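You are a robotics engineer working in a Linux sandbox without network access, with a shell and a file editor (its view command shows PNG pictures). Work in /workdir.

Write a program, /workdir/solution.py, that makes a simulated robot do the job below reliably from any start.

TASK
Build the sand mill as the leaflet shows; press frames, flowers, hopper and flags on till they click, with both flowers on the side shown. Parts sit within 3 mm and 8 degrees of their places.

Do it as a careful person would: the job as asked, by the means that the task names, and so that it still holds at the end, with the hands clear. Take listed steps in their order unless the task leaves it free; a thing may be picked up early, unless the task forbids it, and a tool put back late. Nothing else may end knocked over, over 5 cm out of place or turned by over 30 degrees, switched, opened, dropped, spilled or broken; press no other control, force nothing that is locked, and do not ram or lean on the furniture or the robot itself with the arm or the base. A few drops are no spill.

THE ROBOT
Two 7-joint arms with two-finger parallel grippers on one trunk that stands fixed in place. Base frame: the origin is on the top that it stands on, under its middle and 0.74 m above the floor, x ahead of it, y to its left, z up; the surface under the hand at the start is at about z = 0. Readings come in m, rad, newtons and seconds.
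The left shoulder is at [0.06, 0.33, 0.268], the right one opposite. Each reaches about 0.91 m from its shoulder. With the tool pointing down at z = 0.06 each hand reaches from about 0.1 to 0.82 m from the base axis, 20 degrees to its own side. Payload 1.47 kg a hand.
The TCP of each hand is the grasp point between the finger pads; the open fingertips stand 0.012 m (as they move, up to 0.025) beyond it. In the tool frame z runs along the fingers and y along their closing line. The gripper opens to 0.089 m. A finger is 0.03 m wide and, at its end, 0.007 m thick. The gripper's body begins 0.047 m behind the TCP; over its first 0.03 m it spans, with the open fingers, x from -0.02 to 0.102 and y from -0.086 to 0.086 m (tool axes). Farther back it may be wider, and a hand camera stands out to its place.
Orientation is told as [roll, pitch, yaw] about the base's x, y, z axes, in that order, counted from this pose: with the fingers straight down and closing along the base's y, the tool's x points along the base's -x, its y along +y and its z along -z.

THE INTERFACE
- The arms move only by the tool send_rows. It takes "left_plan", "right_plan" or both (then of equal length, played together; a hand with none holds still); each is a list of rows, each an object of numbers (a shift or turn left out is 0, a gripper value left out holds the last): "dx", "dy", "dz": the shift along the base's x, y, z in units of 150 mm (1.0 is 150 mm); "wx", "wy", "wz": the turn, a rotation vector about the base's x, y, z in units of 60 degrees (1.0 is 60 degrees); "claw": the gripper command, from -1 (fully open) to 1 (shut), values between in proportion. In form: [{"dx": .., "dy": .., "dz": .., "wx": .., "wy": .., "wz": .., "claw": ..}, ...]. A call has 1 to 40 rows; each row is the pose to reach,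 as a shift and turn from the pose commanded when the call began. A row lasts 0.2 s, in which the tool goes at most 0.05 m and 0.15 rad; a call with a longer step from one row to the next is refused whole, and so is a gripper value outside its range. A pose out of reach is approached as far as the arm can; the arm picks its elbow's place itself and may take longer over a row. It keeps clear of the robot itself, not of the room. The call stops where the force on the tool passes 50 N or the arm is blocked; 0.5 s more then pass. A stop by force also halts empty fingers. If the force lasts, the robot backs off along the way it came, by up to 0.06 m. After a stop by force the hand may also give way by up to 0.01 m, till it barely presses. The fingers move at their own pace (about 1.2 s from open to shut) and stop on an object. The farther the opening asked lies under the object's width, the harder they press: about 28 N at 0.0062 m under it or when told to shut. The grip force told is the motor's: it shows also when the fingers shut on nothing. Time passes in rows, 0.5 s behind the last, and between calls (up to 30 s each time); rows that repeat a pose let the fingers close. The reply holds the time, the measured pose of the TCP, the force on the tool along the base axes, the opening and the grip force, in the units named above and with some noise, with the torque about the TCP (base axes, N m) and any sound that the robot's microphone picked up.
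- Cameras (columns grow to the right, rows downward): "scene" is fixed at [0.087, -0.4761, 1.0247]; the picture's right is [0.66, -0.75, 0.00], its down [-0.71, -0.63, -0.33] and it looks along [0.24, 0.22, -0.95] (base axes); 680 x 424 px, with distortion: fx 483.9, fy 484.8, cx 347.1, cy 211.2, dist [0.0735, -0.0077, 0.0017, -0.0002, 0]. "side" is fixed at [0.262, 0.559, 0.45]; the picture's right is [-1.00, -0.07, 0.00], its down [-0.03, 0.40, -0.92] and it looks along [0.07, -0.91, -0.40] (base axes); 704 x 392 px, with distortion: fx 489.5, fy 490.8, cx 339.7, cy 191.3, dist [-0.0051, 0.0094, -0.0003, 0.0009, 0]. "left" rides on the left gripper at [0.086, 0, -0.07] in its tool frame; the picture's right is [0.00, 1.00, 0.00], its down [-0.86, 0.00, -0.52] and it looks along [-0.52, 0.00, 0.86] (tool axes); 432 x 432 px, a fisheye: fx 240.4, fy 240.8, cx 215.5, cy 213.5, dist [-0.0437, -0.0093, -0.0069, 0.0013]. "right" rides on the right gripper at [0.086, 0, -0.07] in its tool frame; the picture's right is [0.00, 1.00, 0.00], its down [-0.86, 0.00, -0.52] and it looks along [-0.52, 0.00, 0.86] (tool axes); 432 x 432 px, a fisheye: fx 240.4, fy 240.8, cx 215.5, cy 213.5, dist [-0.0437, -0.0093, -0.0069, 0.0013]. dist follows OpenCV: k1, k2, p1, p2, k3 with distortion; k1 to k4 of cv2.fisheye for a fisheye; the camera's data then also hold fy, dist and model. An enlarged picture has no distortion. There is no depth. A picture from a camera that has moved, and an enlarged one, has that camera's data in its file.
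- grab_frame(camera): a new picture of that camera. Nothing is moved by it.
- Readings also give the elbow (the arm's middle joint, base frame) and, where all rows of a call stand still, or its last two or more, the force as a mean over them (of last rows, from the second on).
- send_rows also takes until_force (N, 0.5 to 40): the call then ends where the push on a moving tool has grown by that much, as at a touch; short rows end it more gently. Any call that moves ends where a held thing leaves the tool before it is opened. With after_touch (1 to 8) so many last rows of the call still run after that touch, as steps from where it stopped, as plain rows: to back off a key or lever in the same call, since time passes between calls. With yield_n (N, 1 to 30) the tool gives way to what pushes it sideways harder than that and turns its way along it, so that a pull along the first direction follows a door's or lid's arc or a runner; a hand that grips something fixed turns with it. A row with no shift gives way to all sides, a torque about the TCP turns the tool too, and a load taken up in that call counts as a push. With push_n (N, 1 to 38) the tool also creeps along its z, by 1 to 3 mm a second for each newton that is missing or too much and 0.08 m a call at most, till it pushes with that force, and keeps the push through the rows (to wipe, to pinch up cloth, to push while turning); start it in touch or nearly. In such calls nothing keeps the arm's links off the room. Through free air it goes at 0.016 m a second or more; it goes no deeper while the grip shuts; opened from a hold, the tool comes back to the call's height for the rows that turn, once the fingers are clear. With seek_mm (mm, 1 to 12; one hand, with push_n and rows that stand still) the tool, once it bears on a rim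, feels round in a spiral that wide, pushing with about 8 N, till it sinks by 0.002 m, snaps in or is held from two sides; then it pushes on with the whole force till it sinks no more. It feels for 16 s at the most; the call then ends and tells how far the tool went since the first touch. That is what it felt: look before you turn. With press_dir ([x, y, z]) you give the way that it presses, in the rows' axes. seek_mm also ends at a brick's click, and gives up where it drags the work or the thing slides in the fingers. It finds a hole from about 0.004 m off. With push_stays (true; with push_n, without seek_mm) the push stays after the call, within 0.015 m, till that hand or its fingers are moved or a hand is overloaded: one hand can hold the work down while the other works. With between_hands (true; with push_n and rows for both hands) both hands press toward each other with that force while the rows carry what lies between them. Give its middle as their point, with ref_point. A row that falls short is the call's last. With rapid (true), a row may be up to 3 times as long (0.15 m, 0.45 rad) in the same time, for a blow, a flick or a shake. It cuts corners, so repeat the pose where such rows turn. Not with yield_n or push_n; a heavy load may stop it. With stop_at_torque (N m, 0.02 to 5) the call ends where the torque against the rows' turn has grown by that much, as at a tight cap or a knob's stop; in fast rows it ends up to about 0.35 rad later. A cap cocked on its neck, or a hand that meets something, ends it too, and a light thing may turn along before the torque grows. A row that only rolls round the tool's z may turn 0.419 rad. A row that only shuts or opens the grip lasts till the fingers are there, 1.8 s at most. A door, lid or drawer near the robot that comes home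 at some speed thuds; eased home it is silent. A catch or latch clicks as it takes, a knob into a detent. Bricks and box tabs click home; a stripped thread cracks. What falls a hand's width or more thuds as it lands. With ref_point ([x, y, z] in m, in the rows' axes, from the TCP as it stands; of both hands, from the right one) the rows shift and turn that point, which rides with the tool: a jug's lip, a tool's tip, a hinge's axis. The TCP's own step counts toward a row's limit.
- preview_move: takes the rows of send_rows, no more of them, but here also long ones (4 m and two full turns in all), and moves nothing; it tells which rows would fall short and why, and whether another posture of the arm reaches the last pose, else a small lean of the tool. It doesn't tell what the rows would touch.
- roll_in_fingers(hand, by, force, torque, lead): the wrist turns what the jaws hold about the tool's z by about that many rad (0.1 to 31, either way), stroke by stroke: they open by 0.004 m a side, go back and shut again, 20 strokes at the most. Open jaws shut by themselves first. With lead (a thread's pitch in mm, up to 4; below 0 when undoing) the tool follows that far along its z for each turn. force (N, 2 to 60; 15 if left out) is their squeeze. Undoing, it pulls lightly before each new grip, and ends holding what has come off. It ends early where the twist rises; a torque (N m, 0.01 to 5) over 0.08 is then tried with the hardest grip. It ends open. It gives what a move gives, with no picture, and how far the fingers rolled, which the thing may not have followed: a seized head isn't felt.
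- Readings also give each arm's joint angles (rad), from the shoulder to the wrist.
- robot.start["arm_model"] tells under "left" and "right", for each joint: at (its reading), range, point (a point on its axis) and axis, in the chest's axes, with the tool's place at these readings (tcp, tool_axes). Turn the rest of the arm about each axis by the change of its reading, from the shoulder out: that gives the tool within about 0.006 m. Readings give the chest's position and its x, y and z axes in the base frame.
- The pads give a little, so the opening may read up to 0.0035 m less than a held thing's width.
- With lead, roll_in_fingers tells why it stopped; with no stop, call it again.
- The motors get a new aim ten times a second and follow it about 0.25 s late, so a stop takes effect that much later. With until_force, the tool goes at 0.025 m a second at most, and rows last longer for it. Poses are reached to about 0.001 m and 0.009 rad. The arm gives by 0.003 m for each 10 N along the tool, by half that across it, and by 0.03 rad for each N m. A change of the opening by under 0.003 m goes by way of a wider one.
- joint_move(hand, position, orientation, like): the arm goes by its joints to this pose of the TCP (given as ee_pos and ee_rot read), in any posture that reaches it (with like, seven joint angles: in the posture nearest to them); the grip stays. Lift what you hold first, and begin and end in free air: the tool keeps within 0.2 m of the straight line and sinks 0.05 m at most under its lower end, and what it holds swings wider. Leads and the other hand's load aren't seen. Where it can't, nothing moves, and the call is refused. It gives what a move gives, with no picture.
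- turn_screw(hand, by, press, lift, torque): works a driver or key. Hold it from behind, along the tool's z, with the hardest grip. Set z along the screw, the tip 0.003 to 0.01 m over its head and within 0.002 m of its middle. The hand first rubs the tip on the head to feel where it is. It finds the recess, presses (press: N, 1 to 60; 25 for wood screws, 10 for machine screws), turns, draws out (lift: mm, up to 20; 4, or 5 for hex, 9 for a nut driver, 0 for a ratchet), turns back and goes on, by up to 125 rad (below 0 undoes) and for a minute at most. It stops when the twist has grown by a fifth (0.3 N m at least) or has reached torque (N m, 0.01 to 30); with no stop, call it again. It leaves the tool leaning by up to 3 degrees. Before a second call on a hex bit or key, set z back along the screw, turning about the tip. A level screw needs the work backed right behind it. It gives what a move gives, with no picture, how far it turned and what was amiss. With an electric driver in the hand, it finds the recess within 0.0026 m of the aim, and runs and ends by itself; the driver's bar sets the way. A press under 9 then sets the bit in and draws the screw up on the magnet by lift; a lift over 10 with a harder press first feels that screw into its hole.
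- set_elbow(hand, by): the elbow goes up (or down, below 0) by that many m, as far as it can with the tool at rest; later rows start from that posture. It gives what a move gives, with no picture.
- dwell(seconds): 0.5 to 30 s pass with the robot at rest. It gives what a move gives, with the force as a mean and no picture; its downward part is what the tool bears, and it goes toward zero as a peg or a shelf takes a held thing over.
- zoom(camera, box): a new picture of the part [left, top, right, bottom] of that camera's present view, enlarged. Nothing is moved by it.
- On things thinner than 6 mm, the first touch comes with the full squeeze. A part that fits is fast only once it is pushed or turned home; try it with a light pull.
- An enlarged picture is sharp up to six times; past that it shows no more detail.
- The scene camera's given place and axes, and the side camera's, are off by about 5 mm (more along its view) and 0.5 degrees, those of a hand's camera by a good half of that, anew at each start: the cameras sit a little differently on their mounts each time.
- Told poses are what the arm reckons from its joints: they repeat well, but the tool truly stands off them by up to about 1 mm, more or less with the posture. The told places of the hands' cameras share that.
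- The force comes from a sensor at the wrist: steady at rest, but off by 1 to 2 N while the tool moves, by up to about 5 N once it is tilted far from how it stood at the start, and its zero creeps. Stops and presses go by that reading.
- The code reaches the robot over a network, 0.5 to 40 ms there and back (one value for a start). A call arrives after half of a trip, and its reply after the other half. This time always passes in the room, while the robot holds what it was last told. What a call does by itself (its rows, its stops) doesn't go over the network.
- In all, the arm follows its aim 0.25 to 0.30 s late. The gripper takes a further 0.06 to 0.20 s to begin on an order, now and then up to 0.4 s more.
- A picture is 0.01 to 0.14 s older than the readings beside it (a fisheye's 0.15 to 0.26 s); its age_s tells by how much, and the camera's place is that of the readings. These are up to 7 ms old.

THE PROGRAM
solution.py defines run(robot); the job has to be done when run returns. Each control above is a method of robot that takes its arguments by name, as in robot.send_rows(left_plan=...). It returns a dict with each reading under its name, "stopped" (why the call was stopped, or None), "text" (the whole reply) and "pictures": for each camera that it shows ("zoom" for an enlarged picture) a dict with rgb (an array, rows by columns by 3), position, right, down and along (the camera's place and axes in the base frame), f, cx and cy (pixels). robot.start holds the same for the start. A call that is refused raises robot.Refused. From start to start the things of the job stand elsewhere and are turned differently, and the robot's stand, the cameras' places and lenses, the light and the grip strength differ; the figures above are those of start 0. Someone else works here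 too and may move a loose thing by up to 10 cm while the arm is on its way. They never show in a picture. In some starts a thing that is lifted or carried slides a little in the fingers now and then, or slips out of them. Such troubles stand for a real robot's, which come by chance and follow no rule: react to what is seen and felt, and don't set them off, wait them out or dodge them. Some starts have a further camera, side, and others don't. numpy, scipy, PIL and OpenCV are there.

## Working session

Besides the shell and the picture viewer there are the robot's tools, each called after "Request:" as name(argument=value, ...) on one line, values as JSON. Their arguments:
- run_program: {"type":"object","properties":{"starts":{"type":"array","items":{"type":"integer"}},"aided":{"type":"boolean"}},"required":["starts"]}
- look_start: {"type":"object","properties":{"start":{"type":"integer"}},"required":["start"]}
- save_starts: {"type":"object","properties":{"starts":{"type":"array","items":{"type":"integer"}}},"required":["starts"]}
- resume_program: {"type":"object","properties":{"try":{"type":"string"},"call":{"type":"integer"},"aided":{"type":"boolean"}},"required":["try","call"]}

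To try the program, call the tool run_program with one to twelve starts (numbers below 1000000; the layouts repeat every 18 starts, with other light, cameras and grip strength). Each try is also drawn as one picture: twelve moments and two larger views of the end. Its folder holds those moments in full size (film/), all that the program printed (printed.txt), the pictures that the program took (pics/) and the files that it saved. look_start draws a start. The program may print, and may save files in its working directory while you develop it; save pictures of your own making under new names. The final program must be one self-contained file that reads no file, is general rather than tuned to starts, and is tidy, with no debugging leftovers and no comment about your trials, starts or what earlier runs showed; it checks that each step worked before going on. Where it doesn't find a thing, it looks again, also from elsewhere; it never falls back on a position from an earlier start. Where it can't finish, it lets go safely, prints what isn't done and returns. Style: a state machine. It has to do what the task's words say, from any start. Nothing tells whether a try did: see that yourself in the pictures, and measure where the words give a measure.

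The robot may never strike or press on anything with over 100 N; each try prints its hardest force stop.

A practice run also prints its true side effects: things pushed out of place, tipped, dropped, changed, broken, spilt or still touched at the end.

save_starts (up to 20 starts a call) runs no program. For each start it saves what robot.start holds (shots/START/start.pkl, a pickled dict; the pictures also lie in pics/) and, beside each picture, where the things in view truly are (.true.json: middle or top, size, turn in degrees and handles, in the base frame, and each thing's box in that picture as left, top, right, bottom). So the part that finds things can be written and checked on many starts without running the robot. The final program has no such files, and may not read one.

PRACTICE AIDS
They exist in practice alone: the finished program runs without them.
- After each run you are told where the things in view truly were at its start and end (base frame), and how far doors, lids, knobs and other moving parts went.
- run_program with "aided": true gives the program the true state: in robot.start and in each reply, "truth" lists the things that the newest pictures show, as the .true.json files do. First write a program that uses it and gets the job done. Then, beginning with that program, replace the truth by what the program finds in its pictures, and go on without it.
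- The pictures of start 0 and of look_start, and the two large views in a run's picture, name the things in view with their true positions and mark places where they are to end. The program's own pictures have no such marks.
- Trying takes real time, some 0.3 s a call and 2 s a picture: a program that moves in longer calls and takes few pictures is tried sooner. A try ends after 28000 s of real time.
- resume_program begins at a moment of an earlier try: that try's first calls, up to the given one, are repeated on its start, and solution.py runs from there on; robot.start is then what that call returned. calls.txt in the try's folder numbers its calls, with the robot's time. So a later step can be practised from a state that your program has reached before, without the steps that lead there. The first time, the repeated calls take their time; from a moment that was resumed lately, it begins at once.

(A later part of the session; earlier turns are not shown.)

```bash
cd /workdir && cat src/m_job.py
```

```text
# ---------------------------------------------------------------------------
# The job
# ---------------------------------------------------------------------------

MOST_TROUBLES = 24
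# A joint that comes open is heard, not seen. So these kinds are pressed in turn till all have clicked again:
# the floor and the roof for the frames under them, the others for themselves.
MENDING = [FLOOR, ROOF, FLOOR, HOPPER, ROOF, FLOOR, SHORT_FRAME, FLOOR, FLAG, ROOF, FLOOR, FLOWER, ROOF, FLOOR]


class State(Enum):
    SURVEY = auto()
    PLAN = auto()
    PICK_UP = auto()
    HAND_OVER = auto()
    PUT_DOWN = auto()
    INSERT = auto()
    INSPECT = auto()
    PRESS_HOME = auto()
    RESEAT = auto()
    RECOVER = auto()
    FINISH = auto()


class Job:
    """The state machine. Each state's method does its step, checks it and returns the next state."""

    def __init__(self, robot):
        self.rig = Rig(robot)
        self.hands = self.rig.hands
        self.world = World([hand.first_view for hand in self.hands] + [View(robot.start["pictures"]["scene"], Camera())])
        self.eyes = Eyes(self.rig, self.world)
        self.errand = None
        self.suspects = [seat for kind in MENDING for seat in self.world.seats if seat.kind is kind]
        self.straightened = []
        self.troubles = 0

    def run(self, state):
        while state:
            try:
                state = getattr(self, state.name.lower())()
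            except Trouble as trouble:
                print(f"{state.name}: {trouble}")
                self.troubles += 1
                self.eyes.stale |= isinstance(trouble, Lost)
                state = State.RECOVER if self.troubles < MOST_TROUBLES else State.FINISH

    # Steps that the states share

    def open_joints(self):
        return max(0, sum(seat.filled and seat.clicks for seat in self.world.seats) - self.rig.clicks)

    def with_load(self):
        """The next state while a hand holds the errand's part."""
        if self.errand.failures > 2:
            self.errand.seat = None
        if self.errand.seat is None or self.errand.part.kind is BASE:
            return State.PUT_DOWN
        return State.HAND_OVER if self.errand.handed_over else State.INSERT

    def enter(self, hand, poses):
        """Go to the first of the poses, to work along the others."""
        path = reach(self.world, hand, poses)
        hand.exit = poses[0]
        return path

    def leave(self, hand, step=10 * MM):
        hand.glide(hand.exit, step)
        hand.exit = None

    def close_on(self, hand, part, grasp):
        """Feel in to the grasp and shut the fingers on the part."""
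        tool = part.pose @ grasp.tool
        hand.glide(backed(tool, 40 * MM))
        if hand.feel(tool, 4, 3 * MM) > 3 * MM:
            raise Trouble(f"the fingers met something on their way to the {part.kind.name}")
        hand.grip(0)
        if not grasp.closed_at(hand.width):
            hand.grip(grasp.opening)
            raise Trouble(f"the fingers did not close on the {part.kind.name}")
        hand.load, hand.hold = part, grasp.slew @ inv(hand.pose) @ part.pose

    def let_go(self, hand, opening, back=BACK):
        hand.grip(opening)
        hand.load, hand.exit = None, backed(hand.pose, back)
        hand.lift_off(opening)
        self.leave(hand)

    def back_up(self, hand, seat):
        """Set a hand's shut fingertips where they hold the mill against the push on a seat."""
        tool = Planner(self.world, self.hands, None).backing(hand, seat)
        hand.grip(0)
        self.enter(hand, [backed(tool), tool])
        hand.glide(backed(tool, 30 * MM))
        tool = self.eyes.inspect(hand, seat.bearers[0])[1] @ inv(self.world.site) @ tool
        hand.glide(backed(tool, 6 * MM), 5 * MM)
        hand.glide(tool, 0.7 * MM)
        return hand

    def push(self, ways, most, done, still=None):
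        """Push with each hand its way, without drifting and ever harder, till it is done. One hand may just hold still."""
        self.rig.call("dwell", seconds=0.5)
        pushes = [Push(hand, way) for hand, way in ways.items()]
        active = [push for push in pushes if push.hand is not still]
        for _ in range(18):
            force = min(push.force for push in active)
            if done() or force > 0.85 * most or max(push.depth for push in active) > 7 * MM:
                break
            load = min(1.35 * force + 1.2, most - 1)
            for push in active:
                push.advance()
            self.rig.step({push.hand: push.aim(load) for push in pushes})

    def press(self, hand, seat, backer):
        """Press the held part into its seat till it clicks."""
        way, snaps = -self.world.way_out(seat), self.rig.snaps
        ways = {hand: way, backer: -way} if seat.kind is FLOWER else {hand: way}
        self.push(ways, 16 if seat.kind is TALL_FRAME else 5, lambda: self.rig.snaps > snaps, backer)
        if seat.kind is FLOWER:
            self.rig.step({h: h.pose for h in ways})

    # The states

    def survey(self):
        self.eyes.survey()
        world = self.world
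        if any(hand.load for hand in self.hands):
            return self.with_load()
        if not world.mill:
            base = next(part for part in world.loose if part.kind is BASE)
            world.site = choose_site(world, self.hands, base)
            if world.site is base.pose:
                world.loose.remove(base)
                world.seats[0].filled = True
        return State.PLAN

    def plan(self):
        if self.world.open_seats:
            self.errand = next_errand(self.world, self.hands)
            return State.PICK_UP
        if self.open_joints() and self.suspects:
            return State.RESEAT if self.suspects[0].clicks else State.PRESS_HOME
        return State.FINISH

    def pick_up(self):
        part, hand, grasp = self.errand.part, self.errand.hand, self.errand.grasp
        planner = Planner(self.world, self.hands, part, room=0.3)
        tool, lift = part.pose @ grasp.tool, planner.lift()
        hand.grip(grasp.opening)
        self.enter(hand, [backed(tool), tool, moved(tool, lift)])
        planned = part.pose
        self.eyes.locate(hand, part)
        part.pose = part.kind.nearest_twin(part.pose, planned)
        grasp = min(grasp.twins(part), key=lambda twin: norm(gap(tool, part.pose @ twin.tool)[1]))
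        if part.kind.miss(part.pose, planned)[1] > 25 * DEG or not planner.fits(part.pose @ grasp.tool, grasp, lift):
            raise Trouble(f"seen from close by, the {part.kind.name} needs another grasp")
        self.close_on(hand, part, grasp)
        self.world.loose.remove(part)
        hand.exit = moved(hand.aim, lift)
        hand.glide(moved(hand.aim, 25 * MM * EZ), 5 * MM)
        self.leave(hand, 20 * MM)
        return self.with_load()

    def hand_over(self):
        part, giver, taker = self.errand.part, self.errand.hand, self.errand.hand.other
        planner = Planner(self.world, self.hands, part)
        given = replace(self.errand.grasp, tool=inv(giver.hold))
        meeting = planner.meeting(giver, given, planner.takings(taker, self.errand.seat))
        if not meeting:
            raise Trouble(f"the hands cannot meet with the {part.kind.name}")
        grasp, part.pose = meeting
        giving, taking = part.pose @ given.tool, part.pose @ grasp.tool
        taker.grip(grasp.opening)
        reach(self.world, giver, [giving, backed(giving, 1.5 * BACK)])
        self.enter(taker, [backed(taking, 1.5 * BACK)])
        taker.glide(backed(taking, 45 * MM))
        part.pose = self.eyes.offered(taker)
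        if norm(gap(taking, part.pose @ grasp.tool)[1]) > 15 * DEG:
            raise Trouble(f"the {part.kind.name} has turned in the fingers")
        self.close_on(taker, part, grasp)
        self.errand = replace(self.errand, hand=taker, grasp=grasp, handed_over=False)
        taker.exit = None
        self.let_go(giver, given.opening, 1.5 * BACK)
        return State.INSERT

    def put_down(self):
        part, hand, seat = self.errand.part, self.errand.hand, self.errand.seat
        grasp = replace(self.errand.grasp, tool=inv(hand.hold))
        part.pose = hand.pose @ hand.hold
        goal = self.world.site if seat else Planner(self.world, self.hands, part).spot(hand, grasp)
        if goal is None:
            raise Trouble(f"there is no place to put the {part.kind.name} down")
        tool = goal @ grasp.tool
        self.enter(hand, [moved(tool, HOVER * EZ), tool, backed(tool)])
        hand.feel(moved(tool, -1 * MM * EZ), 3, 2 * MM)
        part.pose = laid_down(part.kind, hand.pose @ hand.hold)
        part.asides += 1
        self.world.loose.append(part)
        self.let_go(hand, grasp.opening)
        self.eyes.locate(hand, part)
        if seat:
            self.world.loose.remove(part)
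            self.world.site, seat.filled = part.pose, True
        return State.PLAN

    def insert(self):
        world, hand, seat = self.world, self.errand.hand, self.errand.seat
        grasp = replace(self.errand.grasp, tool=inv(hand.hold))
        goal = Planner(world, self.hands, hand.load, room=0.5).placing(hand, self.errand.grasp, seat)[1]
        if goal is None:
            raise Trouble(f"the {hand.name} hand cannot get the {seat.kind.name} to its seat")
        site, way = world.site, world.way_out(seat)
        seat.local = inv(site) @ goal

        def tool(out):
            return moved(site @ seat.local, way * out) @ inv(hand.hold)

        path = self.enter(hand, [tool(seat.free + HOVER), tool(0), backed(tool(0))])
        pieces = [(seat.kind, moved(goal, way * seat.free))] + [world.seated(bearer).piece for bearer in seat.bearers[-2:]]
        self.eyes.watch(hand.other, pieces, hand.balls(path))
        for out in (15 * MM, 4 * MM):
            hand.glide(tool(seat.free + out), 5 * MM)
            site = self.eyes.sight(hand, seat, site)
        backer = self.back_up(hand.other, seat) if seat.backed else None
        hand.glide(tool(seat.free + 2 * MM), 1 * MM)
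        hand.exit, snaps = tool(seat.free + HOVER), self.rig.snaps
        left = hand.feel(tool(seat.drop or 2 * MM))
        if left > (4 if self.rig.snaps > snaps else 1.5) * MM:
            raise Trouble(f"the {seat.kind.name} caught on its way in")
        if seat.clicks:
            self.press(hand, seat, backer)
        seat.filled = True
        self.let_go(hand, grasp.opening)
        if backer:
            self.leave(backer)
        if seat.clicks and self.rig.snaps == snaps:
            self.suspects.insert(0, seat)
            return State.RESEAT
        return State.INSPECT

    def inspect(self):
        seat = self.errand.seat
        part, site = self.eyes.inspect(self.errand.hand, seat)
        off, angle = seat.kind.miss(part.pose, site @ seat.local)
        if seat.bearers[0].kind is BASE:
            self.world.site = laid_down(BASE, site)
        if off < 2.8 * MM and angle < 7 * DEG:
            return State.PLAN
        if not seat.clicks or off > 5 * MM:
            self.world.loose.append(part)
            seat.filled = False
        elif seat not in self.straightened:
            self.straightened.append(seat)
            self.suspects.insert(0, seat)
            return State.RESEAT
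        raise Trouble(f"the {seat.kind.name} sits {off / MM:.1f} mm and {angle / DEG:.0f} degrees off")

    def press_home(self):
        """Press on both ends of a plate at once, so that the frames under it click again."""
        seat, tools = self.suspects.pop(0), {}
        for hand in self.hands:
            tool = moved(plate_end(self.world.site, seat, hand.arm.mirror), 4 * MM * EZ)
            hand.grip(STRADDLE)
            self.enter(hand, [backed(tool), tool])
            hand.glide(backed(tool, 30 * MM))
            tools[hand] = self.eyes.inspect(hand, seat)[0].pose @ inv(self.world.seated(seat).pose) @ tool
        for hand, tool in tools.items():
            hand.glide(tool, 4 * MM)
        for _ in range(8 if seat.kind is FLOOR else 1):
            heard = self.rig.snaps + self.rig.pops
            self.rig.step({hand: moved(tool, -2 * MM * EZ) for hand, tool in tools.items()})
            self.push(dict.fromkeys(tools, -EZ), 18 if seat.kind is FLOOR else 6, lambda: not self.open_joints())
            self.rig.step({hand: moved(hand.pose, 3 * MM * EZ) for hand in tools}, relax=True)
            if not self.open_joints() or self.rig.snaps + self.rig.pops == heard:
                break
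        for hand in self.hands:
            self.leave(hand)
        return State.PLAN

    def reseat(self):
        """Draw a part a little way out of its seat, turn it straight and press it in again."""
        self.errand = reseating_errand(self.world, self.hands, self.suspects.pop(0))
        if not self.errand:
            return State.PLAN
        hand, grasp, seat = self.errand.hand, self.errand.grasp, self.errand.seat
        tool = self.errand.part.pose @ grasp.tool
        hand.grip(grasp.opening)
        self.enter(hand, [backed(tool), tool])
        hand.glide(backed(tool, 40 * MM))
        part, site = self.eyes.inspect(hand, seat)
        self.close_on(hand, part, grasp)
        twist = EZ * gap(part.pose, seat.kind.nearest_twin(site @ seat.local, part.pose))[1]
        try:
            backer = self.back_up(hand.other, seat) if seat.backed else None
            hand.glide(moved(hand.aim, 2.5 * MM * self.world.way_out(seat), twist), 1 * MM)
            self.press(hand, seat, backer)
        finally:
            self.let_go(hand, grasp.opening)
        if backer:
            self.leave(backer)
        return State.INSPECT

    def recover(self):
        """Get the hands out, then try again, put the load down or look the table over."""
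        for hand in self.hands:
            if hand.load and not self.errand.grasp.closed_at(hand.width):
                hand.load, self.eyes.stale = None, True
                hand.grip(self.errand.grasp.opening)
            if hand.exit is not None:
                hand.exit, way_out = None, hand.exit
                hand.glide(way_out, 10 * MM)
        if self.errand:
            self.errand.part.setbacks += (self.errand,)
        if not any(hand.load for hand in self.hands):
            return State.SURVEY if self.eyes.stale else State.PLAN
        self.errand.failures += 1
        if self.errand.failures % 2 == 0 and self.eyes.stale:
            return State.SURVEY
        return self.with_load()

    def finish(self):
        """Lay down what is still held, take the hands clear and tell what is left undone."""
        for hand in self.hands:
            with contextlib.suppress(Trouble):
                if hand.exit is not None:
                    self.leave(hand)
                if hand.load:
                    self.errand.seat = None
                    self.put_down()
            with contextlib.suppress(Trouble):
                if hand.load:
                    hand.feel(moved(hand.aim, -hand.aim[2, 3] * EZ), step=5 * MM)
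                    self.let_go(hand, hand.width + 10 * MM)
                if self.world.site is not None:
                    visit(self.world, hand, perches(self.world, hand))
        for seat in self.world.open_seats:
            print(f"Not done: the {seat.kind.name} is not in its place")
        if self.open_joints():
            print(f"Not done: {self.open_joints()} of the joints did not click")
        return None


def run(robot):
    Job(robot).run(State.SURVEY)
```

View /workdir/runs/044_start99/film.png

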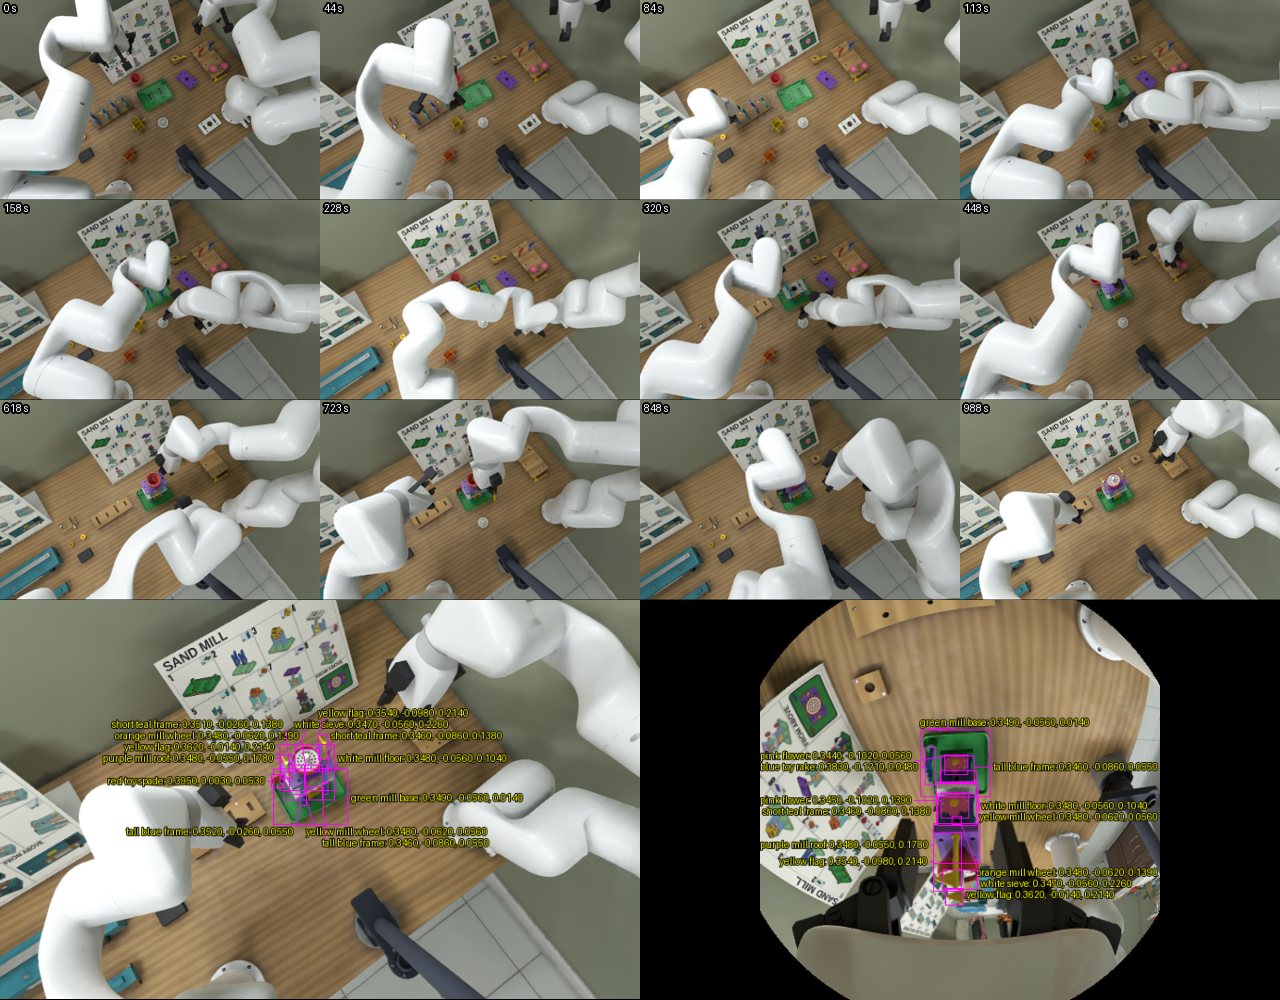

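```bash
cd /workdir && cat src/k_plan.py src/j_grasp.py
```

```text
# ---------------------------------------------------------------------------
# Planning: which hand takes a part by which grasp, and where to
# ---------------------------------------------------------------------------

BACK = 60 * MM    # a hand comes and leaves so far along its fingers
HOVER = 45 * MM   # a held part starts its way in so far before it meets anything
STRADDLE = 44 * MM   # open so wide, the fingers pass a flower and still stand on a plate


@dataclass
class Errand:
    """A part to be fetched for a seat, or without one to be set aside."""

    part: Part
    hand: Hand
    grasp: Grasp
    seat: Seat = None
    handed_over: bool = False
    cost: float = 0.0
    failures: int = 0


def backed(tool, by=BACK):
    return tool @ shift(z=-by)


def lean(tool):
    return math.acos(np.clip(-tool[2, 2], -1, 1))


def swept_boxes(width, back=0.0, room=1.0):
    """The gripper's boxes with some room round them, drawn out by a way back along the fingers."""
    boxes = gripper_boxes(width)
    margins = np.full((len(boxes), 3), 4 * MM)
    margins[[0, 1, 4, 5]] = (1.2 * MM, 1.2 * MM, 0.7 * MM)
    return boxes + margins[..., None] * (-room, room) - np.outer(EZ, (back, 0))


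def grippers_apart(a, b):
    """Whether two grasps leave each other room to come and go."""
    if a.tool[:3, 2] @ b.tool[:3, 2] > 0.75:
        return False
    for one, other in ((a, b), (b, a)):
        balls = balls_at(inv(one.tool) @ other.tool, box_balls(gripper_boxes(other.opening), 9 * MM))
        if (box_distance(swept_boxes(one.opening, BACK), balls[:, :3]) < balls[:, 3]).any():
            return False
    return True


class Planner:
    """Plans for one part among the other things as they stand, with that share of the usual room round the gripper."""

    def __init__(self, world, hands, part, room=1.0):
        self.world, self.part, self.room = world.without(part), part, room
        self.points = self.world.points()
        self.spaces = {hand: Space(self.world, hand) for hand in hands}

    def clear(self, tool, width, back=0.0):
        """Whether the gripper touches nothing at that pose and on its way back."""
        boxes = swept_boxes(width, back, self.room)
        corners = apply(tool, box_corners(boxes))
        if corners[:, 2].min() < -1.2 * MM or self.world.wall_gaps(corners).min() < 0:
            return False
        points = self.points[((self.points > corners.min(0)) & (self.points < corners.max(0))).all(1)]
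        points = apply(inv(tool), points)[:, None]
        return not ((points > boxes[..., 0]) & (points < boxes[..., 1])).all(2).any()

    def fits(self, tool, grasp, way):
        """Whether the gripper has room to come and close at that pose, and to carry the part along the way."""
        return (self.clear(tool, grasp.opening, BACK)
                and all(self.clear(moved(tool, way * share), grasp.width) for share in (0, 0.3, 0.6, 1)))

    def strain(self, hand, width, poses):
        """How awkward and how tight a way through the poses is for a hand at that opening."""
        space = self.spaces[hand]
        space.tool = hand.tool_balls(width)
        path = space.work(poses)
        if path is None:
            return math.inf
        return hand.arm.strain(path).max() + max(0, 0.8 - space.spare(path, at_work=True).min() / (20 * MM))

    def lift(self):
        """The way up that takes the part above its neighbours."""
        around = np.linalg.norm((self.points - self.part.middle)[:, :2], axis=1) < self.part.kind.radius + 30 * MM
        return EZ * min(0.13, max(self.points[around, 2].max(initial=0) - self.part.skin[:, 2].min(), 0) + HOVER)

    def picks(self, grasps, useful=lambda hand, grasp, twin: True):
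        """The grasps, and the errands that lift the part by a useful twin of them, roughly the best first."""
        lift, setbacks = self.lift(), self.part.setbacks
        twins = [(grasp.cost + 1.5 * lean(self.part.pose @ twin.tool) ** 2 + 0.05 * RANDOM.random()
                  + sum(twin.likeness(errand.grasp) for errand in setbacks), twin, grasp)
                 for grasp in grasps for twin in grasp.twins(self.part)]
        for cost, twin, grasp in sorted(twins, key=lambda entry: entry[0]):
            tool = self.part.pose @ twin.tool
            if lean(tool) < 65 * DEG and self.fits(tool, twin, lift):
                for hand in (hand for hand in self.spaces if useful(hand, grasp, twin)):
                    strain = self.strain(hand, twin.opening, [backed(tool), tool, moved(tool, lift)])
                    strain += 0.4 * sum(errand.hand is hand for errand in setbacks)
                    if strain < math.inf:
                        yield grasp, Errand(self.part, hand, twin, cost=cost + strain)

    def may_press(self, hand, seat):
        """Whether the other hand can back this one up at the seat, if that is needed."""
        return not seat.backed or seat.local[0, 3] * hand.arm.mirror > 0 and self.backing(hand.other, seat) is not None

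    def placing(self, hand, grasp, seat):
        """The cost and the part's pose for the best way to seat it by that grasp."""
        if not self.may_press(hand, seat):
            return math.inf, None
        goal, way = self.world.seated(seat).pose, self.world.way_out(seat) * (seat.free + HOVER)
        if seat.kind.folds in (1, 2):
            goals = goal @ seat.kind.twins
        else:
            upright = heading(goal[2]) - heading(-grasp.tool[:, 2])
            goals = [goal @ turn(EZ * (upright + angle * DEG)) for angle in range(0, 360, 30)]
        best = math.inf, None
        for goal in sorted(goals, key=lambda T: lean(T @ grasp.tool)):
            tool = goal @ grasp.tool
            cost = 3 * lean(tool)
            if cost < min(best[0], 4.5) and self.fits(tool, grasp, way):
                cost += self.strain(hand, grasp.opening, [moved(tool, way), tool, backed(tool)])
                best = (cost, goal) if cost < best[0] else best
        return best

    def backing(self, hand, seat):
        """The pose in which a hand can hold the mill against the push on a seat, or None."""
        return next((tool for tool in backing_poses(self.world.site, seat) if self.clear(backed(tool, 4 * MM), 0, BACK)
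                     and self.strain(hand, 0, [backed(tool), tool]) < math.inf), None)

    def direct(self, seat):
        """The best errand that takes the part to the seat in one hand, or None."""
        placings = {(hand, grasp): self.placing(hand, grasp, seat)[0]
                    for hand in self.spaces for grasp in GRASPS[seat.kind] if grasp.seats}
        picks = self.picks([grasp for grasp in GRASPS[seat.kind] if grasp.seats],
                           lambda hand, grasp, twin: placings[hand, grasp] < math.inf)
        errands = (replace(errand, seat=seat, cost=errand.cost + placings[errand.hand, grasp]) for grasp, errand in picks)
        return min(itertools.islice(errands, 16), key=lambda errand: errand.cost, default=None)

    def takings(self, hand, seat):
        """The grasps by which a hand can seat the part, the best first."""
        costs = {grasp: grasp.cost + self.placing(hand, grasp, seat)[0] for grasp in GRASPS[seat.kind] if grasp.seats}
        grasps = [grasp for grasp in sorted(costs, key=costs.get) if costs[grasp] < math.inf]
        return [twin for grasp in grasps for twin in grasp.twins(self.part)[::1 if seat.kind.folds else 3]]

    def meeting(self, giver, given, takings):
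        """A grasp for the other hand and the part's pose for a handover, or None."""
        taker = giver.other
        places = lattice((0.26, 0.32, 0.38), np.arange(-0.16, 0.17, 0.04), (0.12, 0.2, 0.28, 0.37)).reshape(-1, 3)
        places = places[self.spaces[giver].things.query(places)[0] > 0.1]
        turns = np.array([pose(axes=R) for R in Rotation.random(1000, RANDOM).as_matrix()])
        for taken in itertools.islice((grasp for grasp in takings if grippers_apart(given, grasp)), 4):
            grasps = {giver: given, taker: taken}
            ease = sum((turns @ grasp.tool)[:, :3, 2] @ (0, hand.arm.mirror, -1) for hand, grasp in grasps.items())
            poses = np.array([moved(axes, RANDOM.choice(places)) for axes in turns[np.argsort(-ease)[:16]] for _ in range(3)])
            costs = 2 * poses[:, 2, 3] + sum(self.spaces[hand].strains(backed(poses @ grasp.tool, 1.5 * BACK))
                                             for hand, grasp in grasps.items())
            for T in poses[np.argsort(costs)[:min(8, np.isfinite(costs).sum())]]:
                giving, taking = T @ given.tool, T @ taken.tool
                paths = {giver: self.spaces[giver].work([giving, backed(giving, 1.5 * BACK)]),
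                         taker: self.spaces[taker].work([backed(taking, 1.5 * BACK), taking])}
                if all(path is not None and self.spaces[hand].spare(path).min() > 0 for hand, path in paths.items()) and all(
                        ball_gaps(hand.arm.balls(path), hand.other.balls(paths[hand.other])).min() > 30 * MM
                        for hand, path in paths.items()):
                    return taken, T
        return None

    def handed_over(self, seat):
        """An errand that takes the part to the seat by way of the other hand, or None."""
        takings = {hand: self.takings(hand.other, seat) for hand in self.spaces}
        picks = self.picks(GRASPS[seat.kind], lambda hand, _, twin: any(grippers_apart(twin, grasp) for grasp in takings[hand]))
        for errand in sorted((errand for _, errand in itertools.islice(picks, 6)), key=lambda errand: errand.cost):
            if self.meeting(errand.hand, errand.grasp, takings[errand.hand]):
                return replace(errand, seat=seat, handed_over=True)
        return None

    def spot(self, hand, grasp):
        """A free place on the table, best in reach of both hands, where the hand can put the part down; or None."""
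        kind, site = self.part.kind, self.world.site
        places = lattice(np.arange(0.1, 0.5, 0.02), np.arange(self.world.low[1] + 0.11, 0.3, 0.02)).reshape(-1, 2)
        feet = np.concatenate([circle(0.1) + h.arm.shoulder[:2] for h in hand.rig.hands] + [circle(0.1)])
        filled = np.r_[self.points[:, :2], apply(site, BASE.skin * 1.3)[:, :2], feet]
        room = cKDTree(filled[spread(filled, 5 * MM)]).query(places)[0] - kind.radius
        costs = (np.linalg.norm(places - (0.28, -0.05), axis=1) + 0.4 * np.linalg.norm(places - self.part.middle[:2], axis=1)
                 - 3 * np.minimum(room, 0.04))
        laid = laid_down(kind, self.part.pose)
        lowest = apply(laid @ grasp.tool, box_corners(swept_boxes(grasp.opening)))[:, 2].min()
        laid = moved(laid, EZ * np.clip(1 * MM - lowest, 0, 15 * MM) - apply(laid, kind.middle) * (1, 1, 0))
        for i in [i for i in np.argsort(costs) if room[i] > 10 * MM][:60:2]:
            options = []
            for yaw in range(0, 360, 45):
                T = shift(*places[i]) @ turn(EZ * yaw * DEG) @ laid
                tool = T @ grasp.tool
                if self.fits(tool, grasp, HOVER * EZ):
                    options.append((self.strain(hand, grasp.opening, [moved(tool, HOVER * EZ), tool, backed(tool)]), yaw, T))
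            if options and min(options)[0] < math.inf:
                return min(options)[2]
        return None

    def aside(self):
        """An errand that sets the part aside, or None."""
        if self.part.asides > 2 or self.part.in_holder and self.part.kind is not FLOWER:
            return None
        picks = self.picks(GRASPS[self.part.kind] + LAST_RESORTS.get(self.part.kind, []))
        errands = [errand for _, errand in itertools.islice(picks, 6)]
        errands.sort(key=lambda errand: errand.cost)
        return next((errand for errand in errands if self.spot(errand.hand, errand.grasp) is not None), None)


def lies_on(part, under):
    """Whether some of the part is straight above the other."""
    skin, below = part.skin, under.skin
    pairs = cKDTree(skin[:, :2]).sparse_distance_matrix(cKDTree(below[:, :2]), 1.5 * MM, output_type="ndarray")
    return len(pairs) > 0 and skin[pairs["i"], 2].mean() > below[pairs["j"], 2].mean()


def errand_for(world, hands, part, seat):
    """The errand that gets the part to its seat, or else to a free place from where it may get there; or None."""
    planner = Planner(world, hands, part)
    if seat and not any(planner.takings(hand, seat) for hand in hands):
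        return None
    return seat and (planner.direct(seat) or planner.handed_over(seat)) or planner.aside()


def freeing_errand(world, hands, part, seat=None, depth=2):
    """The errand for the part, or else one that clears away what hinders it; or None."""
    hindrances = [other for other in world.loose if other is not part and other.kind is FLAG and lies_on(other, part)]
    errand = None if hindrances else errand_for(world, hands, part, seat)
    if errand or not depth:
        return errand
    if not hindrances:
        def distance(other):
            return min(norm(other.middle - part.middle), 0.4 * norm(other.middle - world.seated(seat).middle) if seat else 1)

        around = sorted((other for other in world.loose if other is not part and distance(other) < 0.12), key=distance)
        groups = [[other] for other in around] + [around] * (len(around) > 1)
        hindrances = next((group for group in groups if errand_for(world.without(*group), hands, part, seat)), [])
    clearing = (freeing_errand(world, hands, other, depth=depth - 1) for other in hindrances)
    return next(filter(None, clearing), None) or errand_for(world, hands, part, seat)


def reseating_errand(world, hands, seat):
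    """The best way to take hold of a seated part once more, or None."""
    part = world.seated(seat)
    planner = Planner(world.but(seats=[other for other in world.seats if other is not seat]), hands, part)
    grasps = WAIST_GRASPS if seat.kind is SHORT_FRAME else [grasp for grasp in GRASPS[seat.kind] if grasp.seats]
    errands = []
    for grasp in (twin for grasp in grasps for twin in grasp.twins(part)):
        tool = part.pose @ grasp.tool
        if lean(tool) < 80 * DEG and planner.fits(tool, grasp, 3 * MM * world.way_out(seat)):
            for hand in (hand for hand in hands if planner.may_press(hand, seat)):
                strain = planner.strain(hand, grasp.opening, [backed(tool), tool])
                errands.append(Errand(part, hand, grasp, seat, cost=grasp.cost + strain))
    return min((errand for errand in errands if errand.cost < math.inf), key=lambda errand: errand.cost, default=None)


def backing_poses(site, seat):
    """Poses in which shut fingertips hold the mill against the push on a seat, the best first.

    For a flower they stand against the short end of its axle, for a flag just over the roof's other end.
    """
    x, _, z = seat.local[:3, 3]
    if seat.kind is FLOWER:
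        touch = pose((-36 * MM, 0, z), np.c_[EZ, -EY, EX])
        stances, aside = ((20, 0, 13), (30, 0, 14), (30, 90, 6.5), (30, -90, 6.5)), 3.5
    else:
        end = -np.sign(x)
        touch = pose((46 * MM * end, -25 * MM, z + 0.8 * MM), np.c_[EX * end, -EY * end, -EZ])
        stances, aside = ((40, 90, 7), (40, -90, 7), (30, 90, 7), (30, -90, 7)), 0
    return [site @ touch @ turn(EZ * roll * DEG) @ turn(EY * -pitch * DEG) @ shift(-edge * MM, aside * MM, -tip_reach(0))
            @ turn(EZ * spin * DEG) for roll in (0, 30, -30) for pitch, spin, edge in stances]


def plate_end(site, seat, end):
    """The pose in which the lower corners of both fingertips touch the top of a plate at its +x or -x end."""
    touch = pose(seat.local[:3, 3] + (46.5 * MM * end, 0, 12 * MM), np.c_[-EX * end, EY * end, -EZ])
    return site @ touch @ turn(EY * 72 * DEG) @ shift(15 * MM, 0, -tip_reach(STRADDLE))


def crowding(world):
    """The loose parts that lie where the mill is to be, or too near it to be picked up once it has grown."""
    footprint = cKDTree(apply(world.site, BASE.skin)[:, :2])
    parts = []
    for part in world.loose:
        if part.kind is not BASE:
            x, y, _ = np.abs(apply(inv(world.site), part.middle))
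            by_tower = math.hypot(max(x - 0.05, 0), max(y - 0.03, 0)) < 0.07 and part.kind not in (TALL_FRAME, BIG_WHEEL)
            if by_tower or footprint.query(part.skin[:, :2])[0].min() < 5 * MM:
                parts.append(part)
    return parts


def workable(world, hands):
    """Whether the hands have room for the flowers, the tools and the flags at the world's site."""
    tools = [part for part in world.loose if part.kind in (RAKE, SPADE)]
    for seat in world.seats:
        if seat.kind in (FLOWER, RAKE, SPADE, FLAG):
            planner = Planner(world.before(seat).but(loose=tools), hands, world.seated(seat))
            if not any(planner.placing(hand, grasp, seat)[0] < math.inf for hand in hands[seat.kind is not FLAG:]
                       for grasp in GRASPS[seat.kind] if grasp.seats):
                return False
    return True


def choose_site(world, hands, base):
    """Where to build: where the base lies if that will do, or else close by with the flowers' side to the right."""
    sites = [shift(x, base.pose[1, 3] + y) @ turn(EZ * -90 * DEG)
             for x in np.arange(0.24, 0.41, 0.02) for y in np.arange(-0.08, 0.09, 0.02)]
    if abs(wrap(heading(base.pose[:, 0]) + 90 * DEG)) < 15 * DEG:
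        sites.append(base.pose)
    fixed = world.but(loose=[]).points()
    fixed = cKDTree(fixed[fixed[:, 2] < 0.05, :2])
    options = []
    for site in sites:
        crowd = crowding(world.but(site=site))
        room = fixed.query(apply(site, BASE.skin[::5])[:, :2])[0].min()
        if room > (0 if site is base.pose else 10 * MM) and not any(part.kind in (SHORT_FRAME, RAKE, SPADE) for part in crowd):
            cost = norm(gap(site, base.pose)[0]) + abs(site[0, 3] - 0.32) + 0.1 * (len(crowd) + (site is not base.pose))
            options.append((cost, world.but(site=site).without(base, *crowd)))
    for _, option in sorted(options, key=lambda entry: entry[0]):
        if workable(option, hands):
            return option.site
    raise Lost("there is no room to build the mill")


def next_errand(world, hands):
    """What to do next for the first open seat. Parts that there is no way to fetch are forgotten, to be found anew."""
    seat = world.open_seats[0]
    crowd = crowding(world) if len(world.mill) <= 1 else []
    wanted = [(part, None) for part in crowd] or [(part, seat) for part in world.loose if part.kind is seat.kind]
    for depth in (0, 2):
        errands = [errand for part, goal in wanted if (errand := freeing_errand(world, hands, part, goal, depth))]
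        if errands:
            return min(errands, key=lambda errand: (errand.seat is None, errand.handed_over, errand.cost))
    world.loose = [part for part in world.loose if part.kind is BASE or all(part is not other for other, _ in wanted)]
    raise Lost(f"no way was found to fetch the {seat.kind.name}")


# ---------------------------------------------------------------------------
# Ways to hold the parts
# ---------------------------------------------------------------------------

@dataclass(eq=False)
class Grasp:
    tool: np.ndarray   # the tool's pose in the part's frame
    width: float
    opening: float     # of the fingers on their way in and out
    cost: float
    seats: bool        # whether the part may be put into the mill by it
    spins: bool        # whether it fits at any turn about the part's z
    slew: np.ndarray   # how the closing fingers move the part, in the tool frame

    def closed_at(self, width):
        """Whether fingers that have stopped at that width hold the part as meant."""
        return abs(width - self.width) < 2 * MM + 0.08 * self.width

    def likeness(self, other):
        """From 1 where the fingertips of both grasps come down in the same places, toward 0."""
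        a, b = (apply(g.tool, [(0, side * g.opening / 2, tip_reach(g.opening)) for side in (-1, 1)]) for g in (self, other))
        return math.exp(-min(norm(a - b), norm(a - b[::-1])) / (10 * MM))

    def twins(self, part):
        """The like grasps round the part's z. On something round, one of them closes level."""
        if self.spins or not part.kind.folds:
            level = heading(part.pose[2]) - heading(self.tool[:, 1]) + 90 * DEG
            angles = level + np.arange(0, 360, 15) * DEG
        else:
            angles = np.arange(0, 360, 360 // part.kind.folds) * DEG
        return [replace(self, tool=turn(EZ * angle) @ self.tool) for angle in angles]


def pinches(point, approach, across, width, depth, pitches, gape=16, cost=0.0, seats=False, spins=False):
    """Grasps that close across a point, with the pads' foremost corner so deep beyond it (all in mm).

    The tool comes along the approach, pitched either way about the closing line, with its camera on either side.
    """
    grasps = []
    for pitch in sorted({sign * pitch * DEG for pitch in pitches for sign in (1, -1)}):
        z = turn(across * pitch)[:3, :3] @ approach
        tips = (point + approach * (depth - 14 * abs(math.sin(pitch)))) * MM
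        for y in (across, -across):
            tool = pose(tips - z * tip_reach(width * MM), np.c_[np.cross(y, z), y, z])
            opening = min((width + gape) * MM, WIDE_OPEN)
            grasps.append(Grasp(tool, width * MM, opening, cost + 1.5 * pitch ** 2, seats, spins, np.eye(4)))
    return grasps


def frame_grasps(notch):
    grasps = pinches((0, 0, notch + 12), -EZ, EY, 7.7, 0, (0, 15, 30), 18, seats=True)
    return grasps + pinches((0, 0, 8), -EY, EX, 55.5, 2.5, (0, 20))


def wheel_grasps(radius):
    grasps = pinches((0, 0, 0), -EX, EY, 2 * radius - 3, 0.6 * radius, (0,), 18, seats=True)
    return grasps + pinches((0, 0, 41), -EX, EY, 6, 8, (0, 25))


def plate_grasps():
    grasps = []
    for x in (0, 18):
        grasps += pinches((x, 0, 6), -EZ, EY, 58, 4.6, (0, 15, 30), cost=x / 20, seats=True)
        grasps += pinches((x, 0, 6), -EZ, EY, 58, 4.6, (0,), 7, cost=1.5 + x / 20, seats=True)
    return grasps + pinches((24, 0, 6), EZ, EY, 58, 4.6, (0, 20)) + pinches((28, 29, 6), -EY, EZ, 12, 12, (0, 25))


def flower_grasps():
    from_face = pinches((0, 0, 11.5), -EZ, EY, 36.5, 9.3, (20, 30, 40), seats=True)
    camera_on_top = [grasp for grasp in from_face if grasp.tool[2, 0] < 0]
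    return (camera_on_top + pinches((0, 0, 11.5), -EZ, EY, 36.5, 8, (0, 55))
            + pinches((0, 0, 0), EZ, EY, 14.8, 7, (0, 25), spins=True))


def tool_grasps(blade):
    grasps = pinches((0, 0, blade), -EZ, EY, 3.8, 0, (0, 15, 25, 35, 45, 60), 9, seats=True)
    return grasps + pinches((0, 0, 32), -EY, EX, 7.6, 2.4, (0,), spins=True)


def flag_grasps():
    """From the top the pads also take in most of the pennant, so that it cannot turn far."""
    grasps = pinches((0, 6, 51), -EZ, EX, 6.8, 0, (0, 15, 30), 12, seats=True)
    for (i, z), (j, depth), (k, gape) in itertools.product(enumerate((26, 19)), enumerate((6, 3.4, 2.4)), enumerate((14, 7))):
        grasps += pinches((0, 0, z), -EX, EY, 6.8, depth, (0, 20, 40), gape, 0.3 * i + 0.4 * j + k, spins=True)
    return grasps


def cornered_flag_grasps():
    """End to end, or askew so that the flag swings into line. They will do to set it aside."""
    grasps = [grasp for y in (-12, 12) for grasp in pinches((0, y, 31.5), -EX, EZ, 80, 2.4, (0,), cost=2.5, spins=True)]
    for z, angle in itertools.product((19, 32), (-30, 30, -55, 55)):
        skew = turn(EX * angle * DEG, EZ * z * MM)
        grasps += [replace(grasp, tool=skew @ grasp.tool, slew=inv(grasp.tool) @ skew @ grasp.tool)
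                   for grasp in pinches((0, 0, z), -EX, EY, 6.8, 2.8, (30, 45), 32, 2.5 + abs(angle) / 50, spins=True)]
    return grasps


GRASPS = {
    BASE: [grasp for x in (-30, 30) for grasp in pinches((x, 0, 16), -EZ, EX, 18, 10.5, (0, 15), seats=True)],
    TALL_FRAME: frame_grasps(36.6), SHORT_FRAME: frame_grasps(20), BIG_WHEEL: wheel_grasps(32), SMALL_WHEEL: wheel_grasps(24),
    FLOOR: plate_grasps(), ROOF: plate_grasps(), FLOWER: flower_grasps(), FLAG: flag_grasps(),
    SPADE: tool_grasps(70), RAKE: tool_grasps(62),
    HOPPER: (pinches((0, 0, 39), -EZ, EY, 58.2, 10, (0, 15, 30, 45), seats=True)
             + pinches((0, 0, 39), -EX, EY, 58.2, 10, (0, 20)) + pinches((0, 0, 0), EZ, EY, 15.6, 8, (0, 25))),
    SIEVE: (pinches((0, 0, 28), -EZ, EY, 13, 17, (0, 15, 30), 14, seats=True)
            + pinches((0, 0, 2), EZ, EY, 50, 8, (0, 25, 50)))}
LAST_RESORTS = {FLAG: cornered_flag_grasps()}
# From the side on a teal frame that stands in the finished tower.
WAIST_GRASPS = [grasp for gape, cost in ((12, 0), (5, 1)) for depth in (7, 4)
                for grasp in pinches((0, 0, 23), -EY, EX, 50.5, depth, (15, 25, 35, 45), gape, cost + 2 / depth)]
```

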